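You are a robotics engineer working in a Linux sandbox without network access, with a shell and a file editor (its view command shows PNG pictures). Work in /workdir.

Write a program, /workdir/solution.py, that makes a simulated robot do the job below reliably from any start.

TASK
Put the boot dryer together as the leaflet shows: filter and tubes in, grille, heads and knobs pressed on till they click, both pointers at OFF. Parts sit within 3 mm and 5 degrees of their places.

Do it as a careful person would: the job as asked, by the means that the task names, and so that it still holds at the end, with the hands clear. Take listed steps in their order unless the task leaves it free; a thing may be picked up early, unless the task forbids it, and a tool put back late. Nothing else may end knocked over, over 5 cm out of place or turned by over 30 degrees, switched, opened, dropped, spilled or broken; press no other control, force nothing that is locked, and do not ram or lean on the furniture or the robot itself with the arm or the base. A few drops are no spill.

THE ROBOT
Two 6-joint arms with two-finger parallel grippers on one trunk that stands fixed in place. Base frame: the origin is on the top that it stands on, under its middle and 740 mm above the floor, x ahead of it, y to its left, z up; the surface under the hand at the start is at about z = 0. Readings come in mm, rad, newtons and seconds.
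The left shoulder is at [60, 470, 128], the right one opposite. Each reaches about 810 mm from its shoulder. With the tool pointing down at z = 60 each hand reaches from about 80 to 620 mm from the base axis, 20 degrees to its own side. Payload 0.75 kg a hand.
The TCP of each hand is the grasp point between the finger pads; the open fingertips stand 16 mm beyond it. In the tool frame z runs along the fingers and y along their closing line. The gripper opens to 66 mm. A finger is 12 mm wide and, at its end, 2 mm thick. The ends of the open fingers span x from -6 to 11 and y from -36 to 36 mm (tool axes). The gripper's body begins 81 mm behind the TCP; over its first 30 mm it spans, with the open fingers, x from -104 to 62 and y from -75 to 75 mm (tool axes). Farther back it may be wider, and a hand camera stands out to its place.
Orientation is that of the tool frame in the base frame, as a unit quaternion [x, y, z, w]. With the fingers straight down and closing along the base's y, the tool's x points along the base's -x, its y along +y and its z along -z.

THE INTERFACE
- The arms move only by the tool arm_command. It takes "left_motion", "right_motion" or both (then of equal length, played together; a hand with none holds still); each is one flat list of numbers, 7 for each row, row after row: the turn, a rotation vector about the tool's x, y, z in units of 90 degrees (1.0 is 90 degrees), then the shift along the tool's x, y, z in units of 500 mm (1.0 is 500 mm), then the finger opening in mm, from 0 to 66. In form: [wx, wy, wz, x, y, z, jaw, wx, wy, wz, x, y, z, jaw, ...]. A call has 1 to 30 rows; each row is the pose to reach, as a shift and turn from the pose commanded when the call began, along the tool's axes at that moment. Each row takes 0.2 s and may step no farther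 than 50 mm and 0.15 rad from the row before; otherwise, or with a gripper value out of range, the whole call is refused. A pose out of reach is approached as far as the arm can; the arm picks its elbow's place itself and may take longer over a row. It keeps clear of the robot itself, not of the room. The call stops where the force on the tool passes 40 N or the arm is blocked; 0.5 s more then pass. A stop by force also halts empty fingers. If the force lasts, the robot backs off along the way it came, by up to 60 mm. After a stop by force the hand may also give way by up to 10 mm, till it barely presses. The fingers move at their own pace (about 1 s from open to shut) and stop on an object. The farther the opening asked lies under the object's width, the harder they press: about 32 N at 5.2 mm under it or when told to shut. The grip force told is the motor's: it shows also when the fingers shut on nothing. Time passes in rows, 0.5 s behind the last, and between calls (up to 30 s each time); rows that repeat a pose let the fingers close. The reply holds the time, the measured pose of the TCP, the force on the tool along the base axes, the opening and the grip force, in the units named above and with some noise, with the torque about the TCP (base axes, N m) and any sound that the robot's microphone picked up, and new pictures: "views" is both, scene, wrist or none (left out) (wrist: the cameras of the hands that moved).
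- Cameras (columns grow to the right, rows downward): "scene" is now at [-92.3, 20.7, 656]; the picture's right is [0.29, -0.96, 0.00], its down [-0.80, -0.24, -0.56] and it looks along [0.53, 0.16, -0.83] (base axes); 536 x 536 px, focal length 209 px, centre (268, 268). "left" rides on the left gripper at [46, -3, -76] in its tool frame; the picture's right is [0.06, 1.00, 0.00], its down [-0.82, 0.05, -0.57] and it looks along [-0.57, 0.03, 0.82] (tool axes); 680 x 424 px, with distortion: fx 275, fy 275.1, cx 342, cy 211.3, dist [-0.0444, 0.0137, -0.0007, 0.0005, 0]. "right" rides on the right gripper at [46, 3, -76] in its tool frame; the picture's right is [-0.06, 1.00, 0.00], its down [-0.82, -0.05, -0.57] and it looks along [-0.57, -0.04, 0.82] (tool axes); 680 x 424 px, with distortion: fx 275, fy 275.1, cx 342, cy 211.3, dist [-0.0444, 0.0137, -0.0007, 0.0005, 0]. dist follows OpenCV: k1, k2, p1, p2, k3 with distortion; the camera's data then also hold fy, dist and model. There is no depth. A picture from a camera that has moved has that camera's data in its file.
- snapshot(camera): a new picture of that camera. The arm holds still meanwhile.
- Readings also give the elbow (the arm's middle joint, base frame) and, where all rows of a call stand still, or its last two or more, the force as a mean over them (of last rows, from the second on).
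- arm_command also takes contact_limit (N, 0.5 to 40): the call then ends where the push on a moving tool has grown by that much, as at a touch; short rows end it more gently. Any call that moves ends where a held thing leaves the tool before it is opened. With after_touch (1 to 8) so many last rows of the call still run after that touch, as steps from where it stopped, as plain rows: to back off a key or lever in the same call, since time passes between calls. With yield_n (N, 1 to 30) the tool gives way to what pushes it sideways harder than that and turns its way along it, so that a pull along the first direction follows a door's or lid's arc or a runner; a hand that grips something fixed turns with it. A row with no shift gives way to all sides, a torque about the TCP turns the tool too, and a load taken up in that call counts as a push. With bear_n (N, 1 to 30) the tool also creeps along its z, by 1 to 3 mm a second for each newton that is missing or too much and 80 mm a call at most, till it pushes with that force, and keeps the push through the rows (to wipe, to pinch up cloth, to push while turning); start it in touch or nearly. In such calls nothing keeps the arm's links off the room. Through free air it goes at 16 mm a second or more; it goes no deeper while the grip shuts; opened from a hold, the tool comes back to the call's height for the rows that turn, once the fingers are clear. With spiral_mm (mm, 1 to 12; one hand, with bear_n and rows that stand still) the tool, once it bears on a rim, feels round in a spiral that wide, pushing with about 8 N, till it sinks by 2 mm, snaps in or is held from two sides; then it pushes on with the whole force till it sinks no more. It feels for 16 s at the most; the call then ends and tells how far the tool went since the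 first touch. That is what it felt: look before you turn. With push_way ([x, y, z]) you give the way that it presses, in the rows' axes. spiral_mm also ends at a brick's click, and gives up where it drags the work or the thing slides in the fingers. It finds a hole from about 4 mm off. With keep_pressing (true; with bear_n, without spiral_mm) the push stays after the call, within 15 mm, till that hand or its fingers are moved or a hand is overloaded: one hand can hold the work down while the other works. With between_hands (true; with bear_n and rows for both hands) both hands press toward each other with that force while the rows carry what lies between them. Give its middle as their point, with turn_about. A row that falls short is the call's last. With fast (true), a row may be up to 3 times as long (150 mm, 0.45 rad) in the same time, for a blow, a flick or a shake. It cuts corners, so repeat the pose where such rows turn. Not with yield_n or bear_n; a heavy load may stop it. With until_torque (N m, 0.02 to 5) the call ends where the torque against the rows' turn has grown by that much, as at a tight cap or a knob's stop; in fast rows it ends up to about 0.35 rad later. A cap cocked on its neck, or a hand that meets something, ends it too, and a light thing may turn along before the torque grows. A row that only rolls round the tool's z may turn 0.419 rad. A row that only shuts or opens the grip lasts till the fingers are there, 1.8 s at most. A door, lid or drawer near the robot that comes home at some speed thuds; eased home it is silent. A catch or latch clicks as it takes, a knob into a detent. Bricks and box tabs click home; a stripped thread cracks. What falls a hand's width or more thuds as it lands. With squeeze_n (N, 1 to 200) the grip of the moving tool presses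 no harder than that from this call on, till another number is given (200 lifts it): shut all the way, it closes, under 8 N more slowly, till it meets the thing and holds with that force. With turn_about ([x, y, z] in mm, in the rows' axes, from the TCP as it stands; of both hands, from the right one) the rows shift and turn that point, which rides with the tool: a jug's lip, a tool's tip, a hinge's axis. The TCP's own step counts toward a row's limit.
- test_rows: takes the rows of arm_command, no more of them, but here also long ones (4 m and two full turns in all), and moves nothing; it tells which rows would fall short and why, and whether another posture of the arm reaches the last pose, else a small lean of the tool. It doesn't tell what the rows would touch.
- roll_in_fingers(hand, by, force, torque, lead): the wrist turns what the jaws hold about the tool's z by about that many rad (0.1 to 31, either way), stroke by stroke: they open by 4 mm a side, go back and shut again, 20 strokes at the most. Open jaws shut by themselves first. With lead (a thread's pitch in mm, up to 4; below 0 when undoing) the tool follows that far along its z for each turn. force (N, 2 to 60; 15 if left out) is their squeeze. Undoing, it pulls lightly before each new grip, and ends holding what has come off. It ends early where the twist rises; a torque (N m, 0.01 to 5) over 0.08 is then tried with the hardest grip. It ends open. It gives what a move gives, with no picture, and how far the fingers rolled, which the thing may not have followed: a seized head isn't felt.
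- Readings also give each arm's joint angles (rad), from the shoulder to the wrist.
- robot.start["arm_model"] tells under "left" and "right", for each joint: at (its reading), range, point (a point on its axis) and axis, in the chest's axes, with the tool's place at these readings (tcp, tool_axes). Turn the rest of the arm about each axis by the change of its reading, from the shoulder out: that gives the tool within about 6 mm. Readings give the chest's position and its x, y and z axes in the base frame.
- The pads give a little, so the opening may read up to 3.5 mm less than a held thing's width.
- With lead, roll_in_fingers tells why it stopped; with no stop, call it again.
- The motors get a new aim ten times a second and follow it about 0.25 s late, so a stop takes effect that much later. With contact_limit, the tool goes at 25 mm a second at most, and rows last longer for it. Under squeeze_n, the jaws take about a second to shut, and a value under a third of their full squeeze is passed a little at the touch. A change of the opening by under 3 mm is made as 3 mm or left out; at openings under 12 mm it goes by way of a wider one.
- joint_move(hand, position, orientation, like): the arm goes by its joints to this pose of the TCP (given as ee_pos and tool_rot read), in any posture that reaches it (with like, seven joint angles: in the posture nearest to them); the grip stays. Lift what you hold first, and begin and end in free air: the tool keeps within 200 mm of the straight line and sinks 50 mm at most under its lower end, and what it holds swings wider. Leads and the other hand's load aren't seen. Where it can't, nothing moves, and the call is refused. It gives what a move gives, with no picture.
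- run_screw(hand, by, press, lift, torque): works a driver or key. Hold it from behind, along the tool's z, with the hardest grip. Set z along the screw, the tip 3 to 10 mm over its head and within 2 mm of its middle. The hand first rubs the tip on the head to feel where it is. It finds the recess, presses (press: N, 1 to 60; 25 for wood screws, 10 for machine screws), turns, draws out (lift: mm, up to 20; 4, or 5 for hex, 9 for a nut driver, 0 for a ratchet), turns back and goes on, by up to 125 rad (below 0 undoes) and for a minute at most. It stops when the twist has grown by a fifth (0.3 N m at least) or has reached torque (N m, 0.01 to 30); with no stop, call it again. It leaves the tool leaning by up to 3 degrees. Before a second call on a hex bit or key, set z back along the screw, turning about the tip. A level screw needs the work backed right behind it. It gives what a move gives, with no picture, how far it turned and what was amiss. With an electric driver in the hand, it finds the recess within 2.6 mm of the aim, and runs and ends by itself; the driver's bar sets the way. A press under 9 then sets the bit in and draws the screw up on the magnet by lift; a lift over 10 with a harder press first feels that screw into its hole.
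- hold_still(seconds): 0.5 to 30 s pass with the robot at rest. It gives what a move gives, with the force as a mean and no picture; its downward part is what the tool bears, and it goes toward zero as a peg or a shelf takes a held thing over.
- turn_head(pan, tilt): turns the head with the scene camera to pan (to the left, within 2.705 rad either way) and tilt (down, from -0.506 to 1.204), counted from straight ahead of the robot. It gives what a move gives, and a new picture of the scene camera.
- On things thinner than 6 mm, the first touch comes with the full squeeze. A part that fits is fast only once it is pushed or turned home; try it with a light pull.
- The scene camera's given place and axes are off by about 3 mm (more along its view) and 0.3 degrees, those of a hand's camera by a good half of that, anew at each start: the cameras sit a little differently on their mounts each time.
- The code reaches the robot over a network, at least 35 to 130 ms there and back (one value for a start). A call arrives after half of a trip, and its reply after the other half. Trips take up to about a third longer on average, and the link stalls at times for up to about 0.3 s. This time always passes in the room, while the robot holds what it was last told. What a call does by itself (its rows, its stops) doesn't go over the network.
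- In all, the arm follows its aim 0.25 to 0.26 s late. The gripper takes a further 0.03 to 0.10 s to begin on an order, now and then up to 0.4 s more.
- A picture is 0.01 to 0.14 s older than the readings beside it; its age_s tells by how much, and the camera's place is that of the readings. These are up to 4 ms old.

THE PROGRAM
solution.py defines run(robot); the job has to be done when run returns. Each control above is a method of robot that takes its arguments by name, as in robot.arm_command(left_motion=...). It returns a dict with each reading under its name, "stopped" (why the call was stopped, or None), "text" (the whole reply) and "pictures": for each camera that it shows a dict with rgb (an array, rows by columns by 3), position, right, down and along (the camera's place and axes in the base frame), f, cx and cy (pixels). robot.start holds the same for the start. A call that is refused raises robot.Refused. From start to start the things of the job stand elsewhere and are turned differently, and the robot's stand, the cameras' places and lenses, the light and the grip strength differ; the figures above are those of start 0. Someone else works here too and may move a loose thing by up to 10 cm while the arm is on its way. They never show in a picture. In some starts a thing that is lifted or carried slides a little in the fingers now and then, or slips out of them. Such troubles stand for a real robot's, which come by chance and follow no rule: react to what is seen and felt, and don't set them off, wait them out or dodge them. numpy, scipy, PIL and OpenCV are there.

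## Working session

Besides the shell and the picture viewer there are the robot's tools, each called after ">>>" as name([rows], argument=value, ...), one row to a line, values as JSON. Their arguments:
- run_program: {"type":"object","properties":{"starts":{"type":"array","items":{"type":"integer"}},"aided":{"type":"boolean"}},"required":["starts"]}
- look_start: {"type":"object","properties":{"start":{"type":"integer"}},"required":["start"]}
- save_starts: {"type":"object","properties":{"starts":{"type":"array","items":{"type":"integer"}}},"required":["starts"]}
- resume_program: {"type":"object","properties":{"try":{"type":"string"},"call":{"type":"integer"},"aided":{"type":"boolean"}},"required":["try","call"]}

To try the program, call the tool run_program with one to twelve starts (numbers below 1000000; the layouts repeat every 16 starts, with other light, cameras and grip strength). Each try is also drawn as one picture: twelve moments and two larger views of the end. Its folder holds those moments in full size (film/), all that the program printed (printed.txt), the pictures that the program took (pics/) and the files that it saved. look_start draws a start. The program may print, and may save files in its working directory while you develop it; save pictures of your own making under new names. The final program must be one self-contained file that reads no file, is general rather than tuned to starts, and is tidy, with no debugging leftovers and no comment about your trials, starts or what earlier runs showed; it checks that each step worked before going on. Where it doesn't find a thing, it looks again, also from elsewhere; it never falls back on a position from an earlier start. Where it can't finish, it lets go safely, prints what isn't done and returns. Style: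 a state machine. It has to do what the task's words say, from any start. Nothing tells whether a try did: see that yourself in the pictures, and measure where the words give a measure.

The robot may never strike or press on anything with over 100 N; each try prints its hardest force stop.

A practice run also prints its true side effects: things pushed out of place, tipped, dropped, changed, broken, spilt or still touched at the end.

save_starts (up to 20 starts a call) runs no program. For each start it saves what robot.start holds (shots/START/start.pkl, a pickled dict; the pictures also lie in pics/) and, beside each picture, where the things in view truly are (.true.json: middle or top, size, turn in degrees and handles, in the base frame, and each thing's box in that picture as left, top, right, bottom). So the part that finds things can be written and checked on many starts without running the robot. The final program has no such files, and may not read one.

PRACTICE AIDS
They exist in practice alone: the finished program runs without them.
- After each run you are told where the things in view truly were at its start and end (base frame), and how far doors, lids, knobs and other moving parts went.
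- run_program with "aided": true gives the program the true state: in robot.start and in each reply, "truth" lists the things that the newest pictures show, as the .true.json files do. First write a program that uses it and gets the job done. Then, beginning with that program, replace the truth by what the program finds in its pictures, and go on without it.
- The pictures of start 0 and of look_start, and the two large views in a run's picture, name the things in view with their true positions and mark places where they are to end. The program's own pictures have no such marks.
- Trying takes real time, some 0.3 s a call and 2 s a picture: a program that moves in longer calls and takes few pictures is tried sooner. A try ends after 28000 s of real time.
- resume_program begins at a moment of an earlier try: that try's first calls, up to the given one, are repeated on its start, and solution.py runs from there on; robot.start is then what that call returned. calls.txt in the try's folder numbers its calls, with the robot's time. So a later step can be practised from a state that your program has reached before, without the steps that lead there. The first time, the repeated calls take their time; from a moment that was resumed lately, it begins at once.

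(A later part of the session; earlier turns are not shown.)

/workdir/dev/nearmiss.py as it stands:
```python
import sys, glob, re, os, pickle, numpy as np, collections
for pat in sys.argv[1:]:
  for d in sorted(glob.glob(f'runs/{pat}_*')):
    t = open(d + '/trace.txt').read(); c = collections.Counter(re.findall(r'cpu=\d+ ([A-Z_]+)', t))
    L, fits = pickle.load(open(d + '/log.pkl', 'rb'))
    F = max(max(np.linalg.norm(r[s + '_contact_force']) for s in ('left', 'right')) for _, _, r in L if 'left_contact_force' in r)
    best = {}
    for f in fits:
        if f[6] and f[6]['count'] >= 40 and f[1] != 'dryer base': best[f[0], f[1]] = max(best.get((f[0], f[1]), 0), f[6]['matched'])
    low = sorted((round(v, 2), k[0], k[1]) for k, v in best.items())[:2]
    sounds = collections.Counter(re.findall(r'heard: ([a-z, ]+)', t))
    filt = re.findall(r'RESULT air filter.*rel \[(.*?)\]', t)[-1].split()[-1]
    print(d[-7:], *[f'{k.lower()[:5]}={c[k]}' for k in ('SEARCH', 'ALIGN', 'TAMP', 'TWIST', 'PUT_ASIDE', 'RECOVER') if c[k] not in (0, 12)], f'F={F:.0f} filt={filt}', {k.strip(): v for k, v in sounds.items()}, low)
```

```bash
cd /workdir && grep -B3 -A3 -E "#(315|319) fit glove" runs/066_start495/trace.txt | cut -c1-150; echo; grep -B3 -A3 -E "#(280|205) fit glove" runs/066_start500/trace.txt | cut -c1-150; python3 dev/over.py 066_start495:319
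```

```text
   #311 push 0 h=1.3 off [-0.4 -0.9] F [-5.   8.2  2.5] gap 29.5
   #312 push 4 h=1.4 off [-0.4 -0.8] F [-4.4  7.7  5.2] gap 29.5
   #313 push 7 h=1.4 off [-0.3 -0.8] F [-1.2  2.1 14.1] gap 29.5
   #315 fit glove tube: m=0.53 n=194 s=0.26 d=[ 0.2 -0.1 -0. ] [-0.  -0.1 -0. ]
   #315 fit glove tube: m=0.52 n=194 s=0.25 d=[ 0.2 -0.  -0. ] [ 0.  -0.2 -0. ]
   #315 fit glove tube: m=0.53 n=194 s=0.25 d=[ 0.4 -0.3 12. ] [-0.5 -0.6  0. ]
   #315 fit glove tube: m=0.37 n=158 s=0.15 d=[ -2.7 -11.3   9.6] [-1.6 -1.7  0. ]
   #315 fit glove tube: m=0.49 n=196 s=0.24 d=[ -0.6  -2.  -11.6] [-2.8  0.5 -0. ]
   pads in part [-1.5 -0.9 61.3] gap 29.5 glove tube@[ 417.  -107.7  122.7] lean 0 yaw -126.0 
   #315 fit dryer base: m=0.90 n=105 s=0.40 d=[-0.2 -0.2  0.3] [-0.1  0.1 -0. ]
   #316 push 0 h=1.7 off [ 0.  -1.5] F [-3.5  3.9  7.5] gap 29.5
   #317 push 4 h=1.7 off [ 0.1 -1.8] F [-2.3  2.7  9. ] gap 29.5
   #319 fit glove tube: m=0.49 n=194 s=0.23 d=[-0.4 -0.8  0. ] [-0.9  0.3 -0. ]
   #319 fit glove tube: m=0.46 n=195 s=0.24 d=[-0.5 -2.3 -0.3] [-4.   0.5 -0. ]
   #319 fit glove tube: m=0.50 n=194 s=0.21 d=[-0.3 -0.6 12.2] [-0.3  0.  -0. ]
   #319 fit glove tube: m=0.39 n=245 s=0.13 d=[ 6.1 14.4 26.7] [ 6.4 -2.8  0.1]
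   #319 fit glove tube: m=0.49 n=195 s=0.23 d=[ -0.1  -1.1 -12. ] [-1.3 -0.3  0. ]
   pads in part [-1.4 -1.1 61.3] gap 29.5 glove tube@[ 417.6 -108.1  124.5] lean 1 yaw -126.0 
   #319 fit dryer base: m=0.81 n=113 s=0.37 d=[-0.2  0.1  0.1] [-0.   0.1 -0. ]
   #320 push 0 h=1.6 off [ 0.3 -2.5] F [-1.1  0.5  8.1] gap 29.5

   settled [-0.9  0.1 -0.4] [-0.  -0.1 -0.2] #200
   settled [ 0.   0.9 -0.2] [-0.  -0.2  0.2] #202
#203 t=303.5 cpu=23 LIFT
   #205 fit glove tube: m=0.51 n=296 s=0.21 d=[ 0.2 -0.2 -1.9] [ 1.7  0.9 -0. ]
   #205 fit glove tube: m=0.49 n=296 s=0.22 d=[ 0.3 -0.2 -2.1] [ 1.8  1.  -0. ]
   #205 fit glove tube: m=0.50 n=296 s=0.22 d=[ 0.3 -0.1  9.9] [ 1.8  1.  -0. ]
   #205 fit glove tube: m=0.29 n=336 s=0.11 d=[16.6 -1.9 15.8] [ 2.8 -3.2  0. ]
   #205 fit glove tube: m=0.38 n=315 s=0.15 d=[  0.4  -0.  -14.5] [ 2.3  2.7 -0. ]
   pads in part [-2.3  2.9 78.8] gap 29.4 glove tube@[368.6 333.3  95.9] lean 2 yaw -0.4 
#205 t=304.9 cpu=25 CARRY
   #207 fit glove tube: m=0.75 n=278 s=0.35 d=[-0.9 -0.2  2.4] [-0.6 -1.5 -0. ]
--
   #276 push 0 h=5.5 off [-0.5 -1.2] F [-3.2  2.3  3.3] gap 29.4
   #277 push 4 h=4.7 off [-0.4 -1.3] F [-2.   3.7  6.8] gap 29.4
   #278 push 7 h=3.4 off [-0.  -1.2] F [-0.6  1.7  8.3] gap 29.4
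   #280 fit glove tube: m=0.48 n=181 s=0.25 d=[ 0.1  0.  -0.1] [-0.2  0.  -0. ]
   #280 fit glove tube: m=0.49 n=182 s=0.25 d=[-0.7 -1.   0. ] [-1.9  1.5 -0.1]
   #280 fit glove tube: m=0.50 n=182 s=0.24 d=[-0.7 -1.1 12. ] [-1.8  1.4 -0. ]
   #280 fit glove tube: m=0.34 n=121 s=0.12 d=[12.  10.4  8. ] [ 5.2 -2.9  0.1]
   #280 fit glove tube: m=0.32 n=208 s=0.13 d=[-11.8 -13.4  -7. ] [-5.   3.9  0. ]
   pads in part [ 2.7 -0.4 61.8] gap 29.4 glove tube@[ 450.4 -114.9  123.6] lean 1 yaw 95.2 
   #280 fit dryer base: m=0.79 n=95 s=0.32 d=[-0.   0.   0.2] [0.1 0.  0. ]
   #281 push 0 h=1.6 off [-0.3 -1. ] F [-0.8  1.4  1.8] gap 29.4
```

View /tmp/a.png

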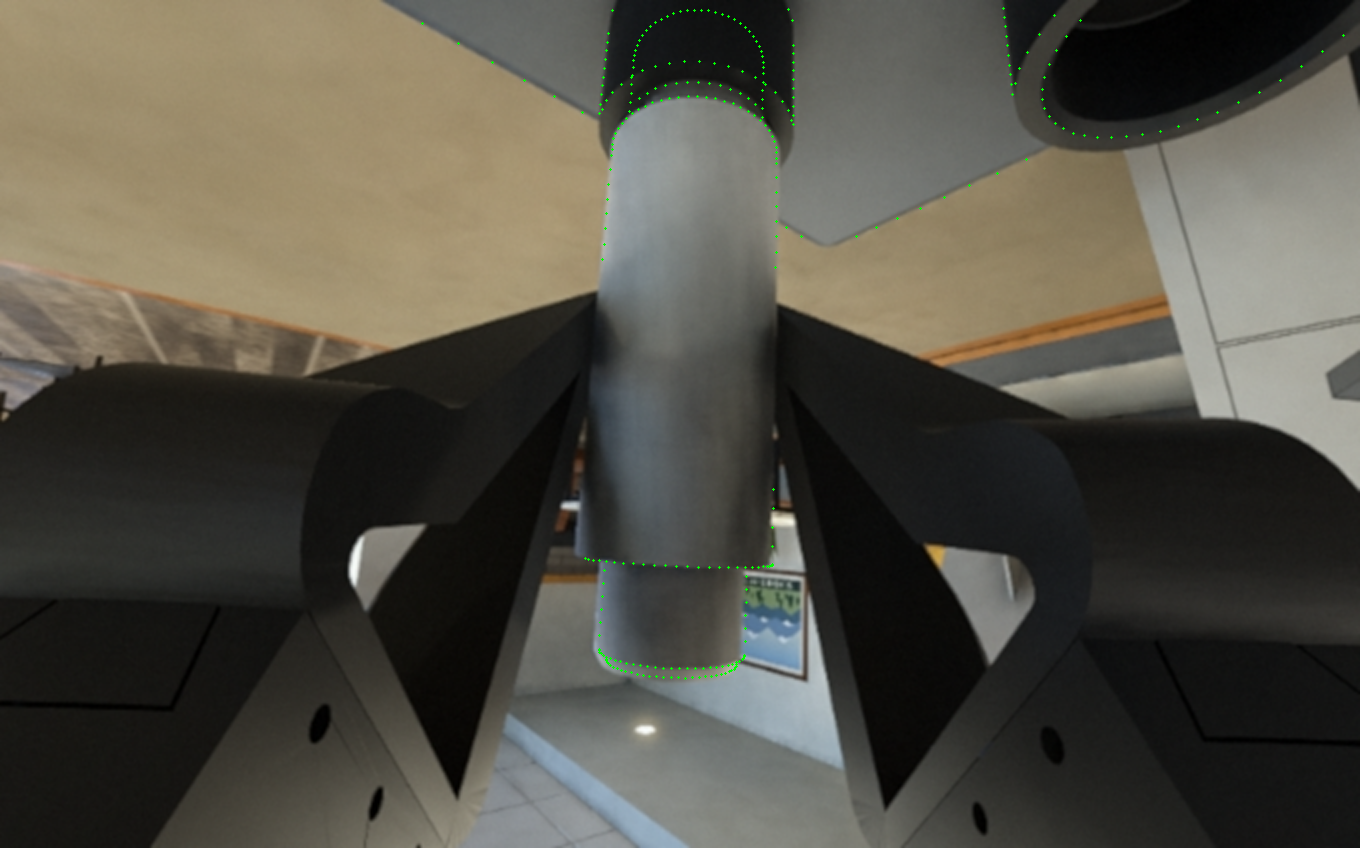

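>>> run_program(starts=[505,506,507,508,509,510,511,512,513,517,519,520])

```text
start 505: the program ran to its end; ended at 879 s after 588 calls; force stops 0; side effects: none; picture: runs/067_start505/film.png
truly, at the start (base frame, mm): dryer base middle [427.0, 27.0, 44.0], turned -98.0 degrees; air filter middle [194.0, 76.0, 11.0], turned 176.0 degrees; boot tube middle [364.0, 387.0, 83.0], turned -152.0 degrees; boot tube middle [416.0, 240.0, 83.0], turned -72.0 degrees; glove tube middle [253.0, 294.0, 55.0], turned -70.0 degrees; glove tube middle [348.0, 282.0, 55.0], turned -71.0 degrees; filter grille middle [155.0, -18.0, 14.0], turned -79.0 degrees; heat knob middle [265.0, -21.0, 11.0], turned 128.0 degrees; timer knob middle [205.0, -139.0, 11.0], turned 139.0 degrees; boot head middle [142.0, 148.0, 25.0], turned -170.0 degrees; boot head middle [168.0, 289.0, 25.0], turned 115.0 degrees; glove head middle [70.0, -222.0, 23.0], turned -59.0 degrees; glove head middle [273.0, 70.0, 23.0], turned -12.0 degrees; leaflet middle [662.0, 65.0, 133.0], turned -92.0 degrees
truly, at the end (base frame, mm): dryer base middle [427.0, 27.0, 44.0], turned -98.0 degrees; boot tube middle [463.0, -39.0, 149.0], turned -72.0 degrees; boot tube middle [480.0, 80.0, 149.0], turned -84.0 degrees; glove tube middle [413.0, -96.0, 121.0], turned 151.0 degrees; glove tube middle [450.0, 149.0, 121.0], turned -110.0 degrees; filter grille middle [391.0, 33.0, 80.0], turned -45.0 degrees; heat knob middle [391.0, 101.0, 77.0], turned -101.0 degrees; timer knob middle [371.0, -33.0, 77.0], turned -97.0 degrees; boot head middle [463.0, -38.0, 240.0], turned 125.0 degrees; boot head middle [480.0, 80.0, 240.0], turned 29.0 degrees; glove head middle [413.0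, -96.0, 183.0], turned 129.0 degrees; glove head middle [451.0, 149.0, 184.0], turned 10.0 degrees
#588 The boot dryer is put together.
calls 588 cpu 65

start 506: the program ran to its end; ended at 790 s after 572 calls; force stops 0; side effects: none; picture: runs/067_start506/film.png
truly, at the start (base frame, mm): dryer base middle [361.0, 88.0, 44.0], turned -91.0 degrees; air filter middle [44.0, 193.0, 11.0], turned 8.0 degrees; boot tube middle [287.0, 490.0, 83.0], turned 126.0 degrees; boot tube middle [431.0, 310.0, 83.0], turned 124.0 degrees; glove tube middle [333.0, 415.0, 55.0], turned -91.0 degrees; glove tube middle [206.0, 264.0, 55.0], turned -89.0 degrees; filter grille middle [195.0, 85.0, 14.0], turned -93.0 degrees; heat knob middle [185.0, -43.0, 11.0], turned -52.0 degrees; timer knob middle [277.0, -158.0, 11.0], turned -28.0 degrees; boot head middle [107.0, 108.0, 25.0], turned -142.0 degrees; boot head middle [214.0, 357.0, 25.0], turned 176.0 degrees; glove head middle [245.0, -269.0, 23.0], turned -48.0 degrees; glove head middle [117.0, -21.0, 23.0], turned -156.0 degrees; leaflet middle [587.0, 140.0, 133.0], turned -92.0 degrees
truly, at the end (base frame, mm): dryer base middle [361.0, 88.0, 44.0], turned -91.0 degrees; air filter middle [325.0, 89.0, 77.0], turned 48.0 degrees; boot tube middle [408.0, 146.0, 149.0], turned 81.0 degrees; boot tube middle [405.0, 26.0, 149.0], turned 115.0 degrees; glove tube middle [364.0, -36.0, 121.0], turned 136.0 degrees; glove tube middle [370.0, 212.0, 121.0], turned -65.0 degrees; filter grille middle [325.0, 89.0, 80.0], turned -99.0 degrees; heat knob middle [317.0, 157.0, 77.0], turned -90.0 degrees; timer knob middle [314.0, 21.0, 77.0], turned -92.0 degrees; boot head middle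 [408.0, 146.0, 241.0], turned -101.0 degrees; boot head middle [405.0, 26.0, 240.0], turned -95.0 degrees; glove head middle [364.0, -36.0, 183.0], turned -175.0 degrees; glove head middle [370.0, 212.0, 183.0], turned -115.0 degrees
#572 The boot dryer is put together.
calls 572 cpu 55

start 507: the program ran to its end; ended at 1259 s after 742 calls; force stops 0; side effects: none; picture: runs/067_start507/film.png
truly, at the start (base frame, mm): dryer base middle [435.0, 41.0, 44.0], turned -100.0 degrees; air filter middle [257.0, 196.0, 11.0], turned -16.0 degrees; boot tube middle [486.0, 402.0, 83.0], turned -114.0 degrees; boot tube middle [397.0, 272.0, 83.0], turned -14.0 degrees; glove tube middle [332.0, 343.0, 55.0], turned -9.0 degrees; glove tube middle [268.0, 310.0, 55.0], turned -44.0 degrees; filter grille middle [264.0, 108.0, 14.0], turned -76.0 degrees; heat knob middle [272.0, -133.0, 11.0], turned -27.0 degrees; timer knob middle [171.0, -140.0, 11.0], turned 95.0 degrees; boot head middle [164.0, 160.0, 25.0], turned -172.0 degrees; boot head middle [88.0, 272.0, 25.0], turned -77.0 degrees; glove head middle [127.0, -63.0, 23.0], turned -115.0 degrees; glove head middle [197.0, -31.0, 23.0], turned -84.0 degrees; leaflet middle [669.0, 61.0, 133.0], turned -89.0 degrees
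truly, at the end (base frame, mm): dryer base middle [435.0, 41.0, 44.0], turned -100.0 degrees; boot tube middle [489.0, 92.0, 149.0], turned -141.0 degrees; boot tube middle [469.0, -25.0, 149.0], turned -120.0 degrees; glove tube middle [418.0, -82.0, 121.0], turned 50.0 degrees; glove tube middle [461.0, 162.0, 121.0], turned -73.0 degrees; filter grille middle [399.0, 47.0, 80.0], turned -66.0 degrees; heat knob middle [401.0, 116.0, 77.0], turned -100.0 degrees; timer knob middle [378.0, -18.0, 77.0], turned -100.0 degrees; boot head middle [469.0, -25.0, 240.0], turned 170.0 degrees; boot head middle [489.0, 92.0, 240.0], turned 62.0 degrees; glove head middle [418.0, -82.0, 183.0], turned 98.0 degrees; glove head middle [461.0, 162.0, 183.0], turned -19.0 degrees
#474 approach: the glove head isn't where it was
#524 carry: the part slipped out of the fingers
#742 The boot dryer is put together.
calls 742 cpu 80

start 508: the program ran to its end; ended at 902 s after 577 calls; force stops 0; side effects: none; picture: runs/067_start508/film.png
truly, at the start (base frame, mm): dryer base middle [403.0, 96.0, 44.0], turned -95.0 degrees; air filter middle [240.0, 314.0, 11.0], turned -125.0 degrees; boot tube middle [353.0, 488.0, 83.0], turned 89.0 degrees; boot tube middle [363.0, 372.0, 83.0], turned 179.0 degrees; glove tube middle [249.0, 434.0, 55.0], turned 59.0 degrees; glove tube middle [395.0, 303.0, 55.0], turned -60.0 degrees; filter grille middle [221.0, 23.0, 14.0], turned -174.0 degrees; heat knob middle [254.0, -57.0, 11.0], turned -79.0 degrees; timer knob middle [201.0, -166.0, 11.0], turned -8.0 degrees; boot head middle [159.0, 192.0, 25.0], turned -106.0 degrees; boot head middle [165.0, 367.0, 25.0], turned 157.0 degrees; glove head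 middle [291.0, -165.0, 23.0], turned -143.0 degrees; glove head middle [118.0, -1.0, 23.0], turned 138.0 degrees; leaflet middle [626.0, 99.0, 133.0], turned -91.0 degrees
truly, at the end (base frame, mm): dryer base middle [403.0, 96.0, 44.0], turned -95.0 degrees; boot tube middle [443.0, 33.0, 149.0], turned 54.0 degrees; boot tube middle [453.0, 153.0, 149.0], turned 156.0 degrees; glove tube middle [419.0, 220.0, 121.0], turned -47.0 degrees; glove tube middle [398.0, -28.0, 121.0], turned 44.0 degrees; filter grille middle [367.0, 99.0, 80.0], turned -149.0 degrees; heat knob middle [363.0, 168.0, 77.0], turned -95.0 degrees; timer knob middle [352.0, 32.0, 77.0], turned -95.0 degrees; boot head middle [453.0, 153.0, 240.0], turned -33.0 degrees; boot head middle [443.0, 33.0, 240.0], turned -82.0 degrees; glove head middle [398.0, -28.0, 183.0], turned -107.0 degrees; glove head middle [419.0, 220.0, 183.0], turned -173.0 degrees
#577 The boot dryer is put together.
calls 577 cpu 80

start 509: the program ran to its end; ended at 1021 s after 673 calls; force stops 0; side effects: none; picture: runs/067_start509/film.png
truly, at the start (base frame, mm): dryer base middle [431.0, 14.0, 44.0], turned -89.0 degrees; air filter middle [199.0, 273.0, 11.0], turned -50.0 degrees; boot tube middle [429.0, 462.0, 83.0], turned -173.0 degrees; boot tube middle [422.0, 335.0, 83.0], turned -27.0 degrees; glove tube middle [291.0, 298.0, 55.0], turned -25.0 degrees; glove tube middle [455.0, 231.0, 55.0], turned -130.0 degrees; filter grille middle [181.0, 90.0, 14.0], turned -15.0 degrees; heat knob middle [216.0, -137.0, 11.0], turned 64.0 degrees; timer knob middle [285.0, -102.0, 11.0], turned -114.0 degrees; boot head middle [283.0, 102.0, 25.0], turned 77.0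 degrees; boot head middle [221.0, 374.0, 25.0], turned -83.0 degrees; glove head middle [227.0, -246.0, 23.0], turned -126.0 degrees; glove head middle [285.0, -19.0, 23.0], turned -126.0 degrees; leaflet middle [664.0, -4.0, 133.0], turned -90.0 degrees
truly, at the end (base frame, mm): dryer base middle [431.0, 14.0, 44.0], turned -89.0 degrees; air filter middle [396.0, 13.0, 77.0], turned -114.0 degrees; boot tube middle [478.0, -45.0, 149.0], turned 85.0 degrees; boot tube middle [475.0, 75.0, 149.0], turned -48.0 degrees; glove tube middle [439.0, -109.0, 121.0], turned -151.0 degrees; glove tube middle [434.0, 138.0, 121.0], turned 118.0 degrees; filter grille middle [395.0, 14.0, 80.0], turned -45.0 degrees; heat knob middle [384.0, 81.0, 77.0], turned -89.0 degrees; timer knob middle [387.0, -55.0, 77.0], turned -89.0 degrees; boot head middle [478.0, -45.0, 240.0], turned 84.0 degrees; boot head middle [475.0, 75.0, 240.0], turned 163.0 degrees; glove head middle [439.0, -110.0, 183.0], turned -126.0 degrees; glove head middle [434.0, 138.0, 183.0], turned -142.0 degrees
#583 approach: the boot head isn't where it was
#673 The boot dryer is put together.
calls 673 cpu 69

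start 510: the program ran to its end; ended at 986 s after 623 calls; force stops 0; side effects: none; picture: runs/067_start510/film.png
truly, at the start (base frame, mm): dryer base middle [400.0, 113.0, 44.0], turned -91.0 degrees; air filter middle [146.0, 269.0, 11.0], turned -97.0 degrees; boot tube middle [339.0, 413.0, 83.0], turned 56.0 degrees; boot tube middle [449.0, 338.0, 83.0], turned 1.0 degrees; glove tube middle [271.0, 383.0, 55.0], turned 73.0 degrees; glove tube middle [227.0, 198.0, 55.0], turned 58.0 degrees; filter grille middle [256.0, 80.0, 14.0], turned 88.0 degrees; heat knob middle [98.0, -40.0, 11.0], turned 77.0 degrees; timer knob middle [165.0, -117.0, 11.0], turned -167.0 degrees; boot head middle [78.0, 184.0, 25.0], turned -8.0 degrees; boot head middle [35.0, 273.0, 25.0], turned -93.0 degrees; glove head middle [214.0, -53.0, 23.0], turned 14.0 degrees; glove head middle [124.0, 84.0, 23.0], turned -157.0 degrees
truly, at the end (base frame, mm): dryer base middle [400.0, 113.0, 44.0], turned -91.0 degrees; boot tube middle [443.0, 52.0, 149.0], turned 37.0 degrees; boot tube middle [446.0, 172.0, 149.0], turned -31.0 degrees; glove tube middle [407.0, 236.0, 121.0], turned -11.0 degrees; glove tube middle [403.0, -11.0, 121.0], turned 69.0 degrees; filter grille middle [364.0, 114.0, 80.0], turned 59.0 degrees; heat knob middle [355.0, 182.0, 77.0], turned -91.0 degrees; timer knob middle [353.0, 46.0, 77.0], turned -90.0 degrees; boot head middle [443.0, 52.0, 240.0], turned 141.0 degrees; boot head middle [446.0, 172.0, 240.0], turned 92.0 degrees; glove head middle [407.0, 236.0, 183.0], turned 54.0 degrees; glove head middle [403.0, -11.0, 183.0], turned 150.0 degrees
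#258 lift: the fingers are empty
#623 The boot dryer is put together.
calls 623 cpu 65

start 511: the program ran to its end; ended at 1006 s after 652 calls; force stops 0; side effects: none; picture: runs/067_start511/film.png
truly, at the start (base frame, mm): dryer base middle [412.0, 18.0, 44.0], turned -90.0 degrees; air filter middle [317.0, 239.0, 11.0], turned -54.0 degrees; boot tube middle [469.0, 414.0, 83.0], turned -72.0 degrees; boot tube middle [470.0, 285.0, 83.0], turned 84.0 degrees; glove tube middle [310.0, 327.0, 55.0], turned 49.0 degrees; glove tube middle [408.0, 250.0, 55.0], turned -84.0 degrees; filter grille middle [261.0, 33.0, 14.0], turned -78.0 degrees; heat knob middle [122.0, 28.0, 11.0], turned 43.0 degrees; timer knob middle [187.0, -72.0, 11.0], turned 17.0 degrees; boot head middle [201.0, 144.0, 25.0], turned -74.0 degrees; boot head middle [73.0, 276.0, 25.0], turned -114.0 degrees; glove head middle [79.0, -169.0, 23.0], turned 164.0 degrees; glove head middle [263.0, -63.0, 23.0], turned -139.0 degrees; leaflet middle [652.0, 142.0, 133.0], turned -87.0 degrees
truly, at the end (base frame, mm): dryer base middle [412.0, 17.0, 44.0], turned -90.0 degrees; air filter middle [375.0, 18.0, 77.0], turned 168.0 degrees; boot tube middle [457.0, -42.0, 149.0], turned 8.0 degrees; boot tube middle [457.0, 78.0, 149.0], turned 66.0 degrees; glove tube middle [417.0, -106.0, 121.0], turned -78.0 degrees; glove tube middle [417.0, 142.0, 121.0], turned -116.0 degrees; filter grille middle [376.0, 18.0, 80.0], turned -97.0 degrees; heat knob middle [366.0, 86.0, 77.0], turned -90.0 degrees; timer knob middle [366.0, -50.0, 77.0], turned -91.0 degrees; boot head middle [457.0, -42.0, 240.0], turned -128.0 degrees; boot head middle [457.0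, 78.0, 240.0], turned 36.0 degrees; glove head middle [417.0, -106.0, 184.0], turned 121.0 degrees; glove head middle [417.0, 142.0, 183.0], turned -145.0 degrees
#652 The boot dryer is put together.
calls 652 cpu 68

start 512: the program ran to its end; ended at 880 s after 628 calls; force stops 0; side effects: none; picture: runs/067_start512/film.png
truly, at the start (base frame, mm): dryer base middle [438.0, 13.0, 44.0], turned -92.0 degrees; air filter middle [209.0, 228.0, 11.0], turned 125.0 degrees; boot tube middle [352.0, 393.0, 83.0], turned 51.0 degrees; boot tube middle [412.0, 269.0, 83.0], turned 98.0 degrees; glove tube middle [326.0, 319.0, 55.0], turned -92.0 degrees; glove tube middle [293.0, 238.0, 55.0], turned -90.0 degrees; filter grille middle [257.0, -7.0, 14.0], turned -120.0 degrees; heat knob middle [304.0, -85.0, 11.0], turned 12.0 degrees; timer knob middle [272.0, -186.0, 11.0], turned -135.0 degrees; boot head middle [211.0, 138.0, 25.0], turned -123.0 degrees; boot head middle [271.0, 396.0, 25.0], turned 120.0 degrees; glove head middle [86.0, -184.0, 23.0], turned 52.0 degrees; glove head middle [125.0, -52.0, 23.0], turned 101.0 degrees; leaflet middle [655.0, 50.0, 133.0], turned -92.0 degrees
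truly, at the end (base frame, mm): dryer base middle [438.0, 13.0, 44.0], turned -92.0 degrees; air filter middle [401.0, 15.0, 78.0], turned 90.0 degrees; boot tube middle [485.0, 71.0, 149.0], turned 12.0 degrees; boot tube middle [481.0, -49.0, 149.0], turned -166.0 degrees; glove tube middle [447.0, 137.0, 121.0], turned -166.0 degrees; glove tube middle [438.0, -111.0, 121.0], turned 137.0 degrees; filter grille middle [402.0, 14.0, 80.0], turned -104.0 degrees; heat knob middle [395.0, 83.0, 77.0], turned -94.0 degrees; timer knob middle [389.0, -53.0, 77.0], turned -92.0 degrees; boot head middle [481.0, -49.0, 240.0], turned -143.0 degrees; boot head middle [485.0, 71.0, 240.0], turned -164.0 degrees; glove head middle [438.0, -111.0, 184.0], turned 8.0 degrees; glove head middle [447.0, 137.0, 183.0], turned 144.0 degrees
#628 The boot dryer is put together.
calls 628 cpu 59

start 513: the program ran to its end; ended at 799 s after 549 calls; force stops 0; side effects: none; picture: runs/067_start513/film.png
truly, at the start (base frame, mm): dryer base middle [260.0, 55.0, 44.0], turned -135.0 degrees; air filter middle [266.0, 369.0, 11.0], turned -117.0 degrees; boot tube middle [366.0, 536.0, 83.0], turned 61.0 degrees; boot tube middle [461.0, 244.0, 83.0], turned 43.0 degrees; glove tube middle [417.0, 341.0, 55.0], turned 66.0 degrees; glove tube middle [365.0, 308.0, 55.0], turned -159.0 degrees; filter grille middle [114.0, 152.0, 14.0], turned -44.0 degrees; heat knob middle [-31.0, 212.0, 11.0], turned -61.0 degrees; timer knob middle [-78.0, 147.0, 11.0], turned -2.0 degrees; boot head middle [185.0, 308.0, 25.0], turned -52.0 degrees; boot head middle [246.0, 496.0, 25.0], turned -4.0 degrees; glove head middle [-59.0, -147.0, 23.0], turned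 107.0 degrees; glove head middle [51.0, 252.0, 23.0], turned 26.0 degrees; leaflet middle [531.0, -461.0, 133.0], turned 45.0 degrees
truly, at the end (base frame, mm): dryer base middle [260.0, 55.0, 44.0], turned -135.0 degrees; air filter middle [235.0, 81.0, 77.0], turned -60.0 degrees; boot tube middle [250.0, -19.0, 149.0], turned -8.0 degrees; boot tube middle [335.0, 66.0, 149.0], turned 17.0 degrees; glove tube middle [176.0, -36.0, 121.0], turned 15.0 degrees; glove tube middle [352.0, 139.0, 121.0], turned 152.0 degrees; filter grille middle [235.0, 81.0, 80.0], turned -23.0 degrees; heat knob middle [276.0, 136.0, 77.0], turned -136.0 degrees; timer knob middle [180.0, 40.0, 77.0], turned -135.0 degrees; boot head middle [335.0, 66.0, 240.0], turned -175.0 degrees; boot head middle [250.0, -19.0, 240.0], turned 149.0 degrees; glove head middle [176.0, -36.0, 183.0], turned 44.0 degrees; glove head middle [353.0, 139.0, 184.0], turned 179.0 degrees; leaflet middle [531.0, -461.0, 133.0], turned 45.0 degrees
#549 The boot dryer is put together.
calls 549 cpu 56

start 517: the program ran to its end; ended at 979 s after 660 calls; force stops 0; side effects: none; picture: runs/067_start517/film.png
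truly, at the start (base frame, mm): dryer base middle [407.0, 2.0, 44.0], turned 92.0 degrees; air filter middle [194.0, 235.0, 11.0], turned -54.0 degrees; boot tube middle [217.0, 364.0, 83.0], turned 97.0 degrees; boot tube middle [406.0, 273.0, 83.0], turned 121.0 degrees; glove tube middle [259.0, 282.0, 55.0], turned 87.0 degrees; glove tube middle [223.0, 150.0, 55.0], turned 145.0 degrees; filter grille middle [241.0, 43.0, 14.0], turned 14.0 degrees; heat knob middle [167.0, -105.0, 11.0], turned -76.0 degrees; timer knob middle [234.0, -127.0, 11.0], turned -162.0 degrees; boot head middle [144.0, -26.0, 25.0], turned -56.0 degrees; boot head middle [101.0, 256.0, 25.0], turned -42.0 degrees; glove head middle [116.0, -216.0, 23.0], turned 177.0 degrees; glove head middle [235.0, -66.0, 23.0], turned 10.0 degrees; leaflet middle [622.0, -57.0, 133.0], turned -88.0 degrees
truly, at the end (base frame, mm): dryer base middle [407.0, 2.0, 44.0], turned 92.0 degrees; boot tube middle [360.0, 60.0, 149.0], turned 72.0 degrees; boot tube middle [365.0, -60.0, 149.0], turned 82.0 degrees; glove tube middle [398.0, 125.0, 121.0], turned -50.0 degrees; glove tube middle [407.0, -122.0, 121.0], turned 122.0 degrees; filter grille middle [443.0, 3.0, 80.0], turned 0.0 degrees; heat knob middle [456.0, -64.0, 77.0], turned 93.0 degrees; timer knob middle [451.0, 71.0, 77.0], turned 93.0 degrees; boot head middle [365.0, -60.0, 240.0], turned -96.0 degrees; boot head middle [360.0, 60.0, 240.0], turned 111.0 degrees; glove head middle [407.0, -122.0, 183.0], turned -177.0 degrees; glove head middle [398.0, 125.0, 183.0], turned 17.0 degrees
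#660 The boot dryer is put together.
calls 660 cpu 68

start 519: the program ran to its end; ended at 823 s after 569 calls; force stops 0; side effects: none; picture: runs/067_start519/film.png
truly, at the start (base frame, mm): dryer base middle [253.0, 66.0, 44.0], turned -128.0 degrees; air filter middle [294.0, 334.0, 11.0], turned 39.0 degrees; boot tube middle [543.0, 462.0, 83.0], turned 177.0 degrees; boot tube middle [422.0, 223.0, 83.0], turned -154.0 degrees; glove tube middle [357.0, 264.0, 55.0], turned 74.0 degrees; glove tube middle [363.0, 371.0, 55.0], turned 85.0 degrees; filter grille middle [130.0, 242.0, 14.0], turned -138.0 degrees; heat knob middle [32.0, 93.0, 11.0], turned -176.0 degrees; timer knob middle [-25.0, 202.0, 11.0], turned 143.0 degrees; boot head middle [189.0, 297.0, 25.0], turned -124.0 degrees; boot head middle [350.0, 492.0, 25.0], turned -144.0 degrees; glove head middle [-95.0, 146.0, 23.0], turned -128.0 degrees; glove head middle [52.0, 182.0, 23.0], turned -133.0 degrees; leaflet middle [531.0, -461.0, 133.0], turned 45.0 degrees
truly, at the end (base frame, mm): dryer base middle [253.0, 67.0, 44.0], turned -128.0 degrees; air filter middle [224.0, 88.0, 77.0], turned -30.0 degrees; boot tube middle [252.0, -9.0, 149.0], turned 108.0 degrees; boot tube middle [325.0, 87.0, 149.0], turned -179.0 degrees; glove tube middle [181.0, -35.0, 121.0], turned 29.0 degrees; glove tube middle [332.0, 162.0, 121.0], turned 45.0 degrees; filter grille middle [224.0, 88.0, 80.0], turned 143.0 degrees; heat knob middle [257.0, 148.0, 77.0], turned -126.0 degrees; timer knob middle [175.0, 41.0, 77.0], turned -127.0 degrees; boot head middle [252.0, -9.0, 240.0], turned -13.0 degrees; boot head middle [325.0, 86.0, 241.0], turned 161.0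 degrees; glove head middle [181.0, -35.0, 183.0], turned -76.0 degrees; glove head middle [332.0, 162.0, 184.0], turned -93.0 degrees; leaflet middle [531.0, -461.0, 133.0], turned 45.0 degrees
#569 The boot dryer is put together.
calls 569 cpu 57

start 520: the program ran to its end; ended at 932 s after 604 calls; force stops 0; side effects: none; picture: runs/067_start520/film.png
truly, at the start (base frame, mm): dryer base middle [372.0, 100.0, 44.0], turned -82.0 degrees; air filter middle [63.0, 226.0, 11.0], turned -128.0 degrees; boot tube middle [258.0, 341.0, 20.0], turned -145.0 degrees; boot tube middle [433.0, 339.0, 83.0], turned 18.0 degrees; glove tube middle [324.0, 438.0, 16.0], turned -67.0 degrees; glove tube middle [364.0, 355.0, 55.0], turned -80.0 degrees; filter grille middle [81.0, 70.0, 14.0], turned -91.0 degrees; heat knob middle [121.0, -49.0, 11.0], turned -71.0 degrees; timer knob middle [215.0, -61.0, 11.0], turned 21.0 degrees; boot head middle [212.0, 236.0, 25.0], turned -80.0 degrees; boot head middle [215.0, 316.0, 25.0], turned -2.0 degrees; glove head middle [215.0, -221.0, 23.0], turned -143.0 degrees; glove head middle [201.0, 136.0, 23.0], turned 172.0 degrees
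truly, at the end (base frame, mm): dryer base middle [372.0, 100.0, 44.0], turned -82.0 degrees; boot tube middle [425.0, 46.0, 149.0], turned 123.0 degrees; boot tube middle [409.0, 165.0, 149.0], turned -3.0 degrees; glove tube middle [394.0, -23.0, 121.0], turned -23.0 degrees; glove tube middle [361.0, 223.0, 121.0], turned -89.0 degrees; filter grille middle [337.0, 95.0, 80.0], turned -65.0 degrees; heat knob middle [318.0, 161.0, 77.0], turned -83.0 degrees; timer knob middle [336.0, 26.0, 77.0], turned -84.0 degrees; boot head middle [425.0, 46.0, 240.0], turned -163.0 degrees; boot head middle [409.0, 165.0, 240.0], turned -111.0 degrees; glove head middle [394.0, -23.0, 183.0], turned -106.0 degrees; glove head middle [361.0, 223.0, 183.0], turned -175.0 degrees
#25 take: the air filter isn't where it was
#604 The boot dryer is put together.
calls 604 cpu 64
```

```bash
cd /workdir && ls && ls src && wc -l src/* && python3 dev/nearmiss.py 067 | tail -40; python3 dev/audit.py 067 | tail -40
```

```text
dev
pics
runs
shots
solution.py
src
start0
a_geometry.py
b_shapes.py
c_vision.py
d_finding.py
e_arm.py
f_plan.py
g_bench.py
h_job.py
   155 src/a_geometry.py
   190 src/b_shapes.py
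   234 src/c_vision.py
   293 src/d_finding.py
   248 src/e_arm.py
   283 src/f_plan.py
   165 src/g_bench.py
   691 src/h_job.py
  2259 total
tart505 tamp=1 F=22 filt=0.4 {'snap': 7} [(0.51, 282, 'glove tube'), (0.55, 287, 'glove tube')]
tart506 align=13 tamp=1 F=24 filt=-0.7 {'snap': 7} [(0.69, 148, 'timer knob'), (0.69, 151, 'timer knob')]
tart507 searc=2 align=13 tamp=1 put_a=1 recov=2 F=24 filt=-0.8 {'snap': 7, 'thud, thud': 1} [(0.16, 474, 'glove head'), (0.63, 299, 'glove tube')]
tart508 searc=1 tamp=1 F=23 filt=0.2 {'snap': 7} [(0.68, 380, 'boot tube'), (0.69, 353, 'boot tube')]
tart509 searc=1 tamp=1 twist=1 recov=1 F=25 filt=-0.1 {'snap': 7} [(0.16, 583, 'boot head'), (0.53, 318, 'glove tube')]
tart510 searc=1 align=13 tamp=1 recov=1 F=24 filt=-0.6 {'snap': 7} [(0.59, 210, 'glove tube'), (0.65, 123, 'heat knob')]
tart511 searc=1 align=13 tamp=1 F=25 filt=-0.5 {'snap': 7} [(0.56, 334, 'glove tube'), (0.7, 310, 'glove tube')]
tart512 align=14 twist=1 F=21 filt=0.7 {'snap': 7} [(0.64, 300, 'glove tube'), (0.71, 320, 'boot tube')]
tart513 tamp=1 F=24 filt=-0.7 {'snap': 7} [(0.62, 153, 'timer knob'), (0.64, 111, 'heat knob')]
tart517 tamp=1 twist=2 F=21 filt=-0.4 {'snap': 7} [(0.64, 353, 'glove tube'), (0.65, 363, 'boot tube')]
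tart519 tamp=1 F=24 filt=-0.2 {'snap': 7} [(0.7, 161, 'timer knob'), (0.71, 156, 'timer knob')]
tart520 searc=1 tamp=1 put_a=1 recov=1 F=21 filt=-0.7 {'snap': 7} [(0.04, 25, 'air filter'), (0.58, 357, 'boot tube')]
750
(20, '067_start513', 316, 'survey', 0.07)
(21, '067_start507', 639, 'survey', 0.27)
(22, '067_start513', 167, 'carry', 0.46)
(22, '067_start517', 647, 'survey', 0.13)
(25, '067_start517', 180, 'carry', 0.16)
(27, '067_start507', 567, 'approach', 0.47)
(27, '067_start519', 464, 'survey', 0.14)
(28, '067_start510', 567, 'survey', 0.11)
(28, '067_start517', 599, 'survey', 0.15)
(29, '067_start505', 162, 'survey', 0.15)
(29, '067_start507', 109, 'approach', 0.49)
(29, '067_start507', 440, 'carry', 0.43)
margins
(139, '067_start509', 614, 'search', -0.01)
(126, '067_start508', 30, 'search', 0.0)
(134, '067_start509', 612, 'search', 0.01)
(134, '067_start505', 2, 'stow', 0.02)
(125, '067_start508', 23, 'search', 0.02)
(63, '067_start520', 353, 'approach', 0.02)
(134, '067_start507', 543, 'search', 0.03)
(138, '067_start509', 616, 'search', 0.03)
```

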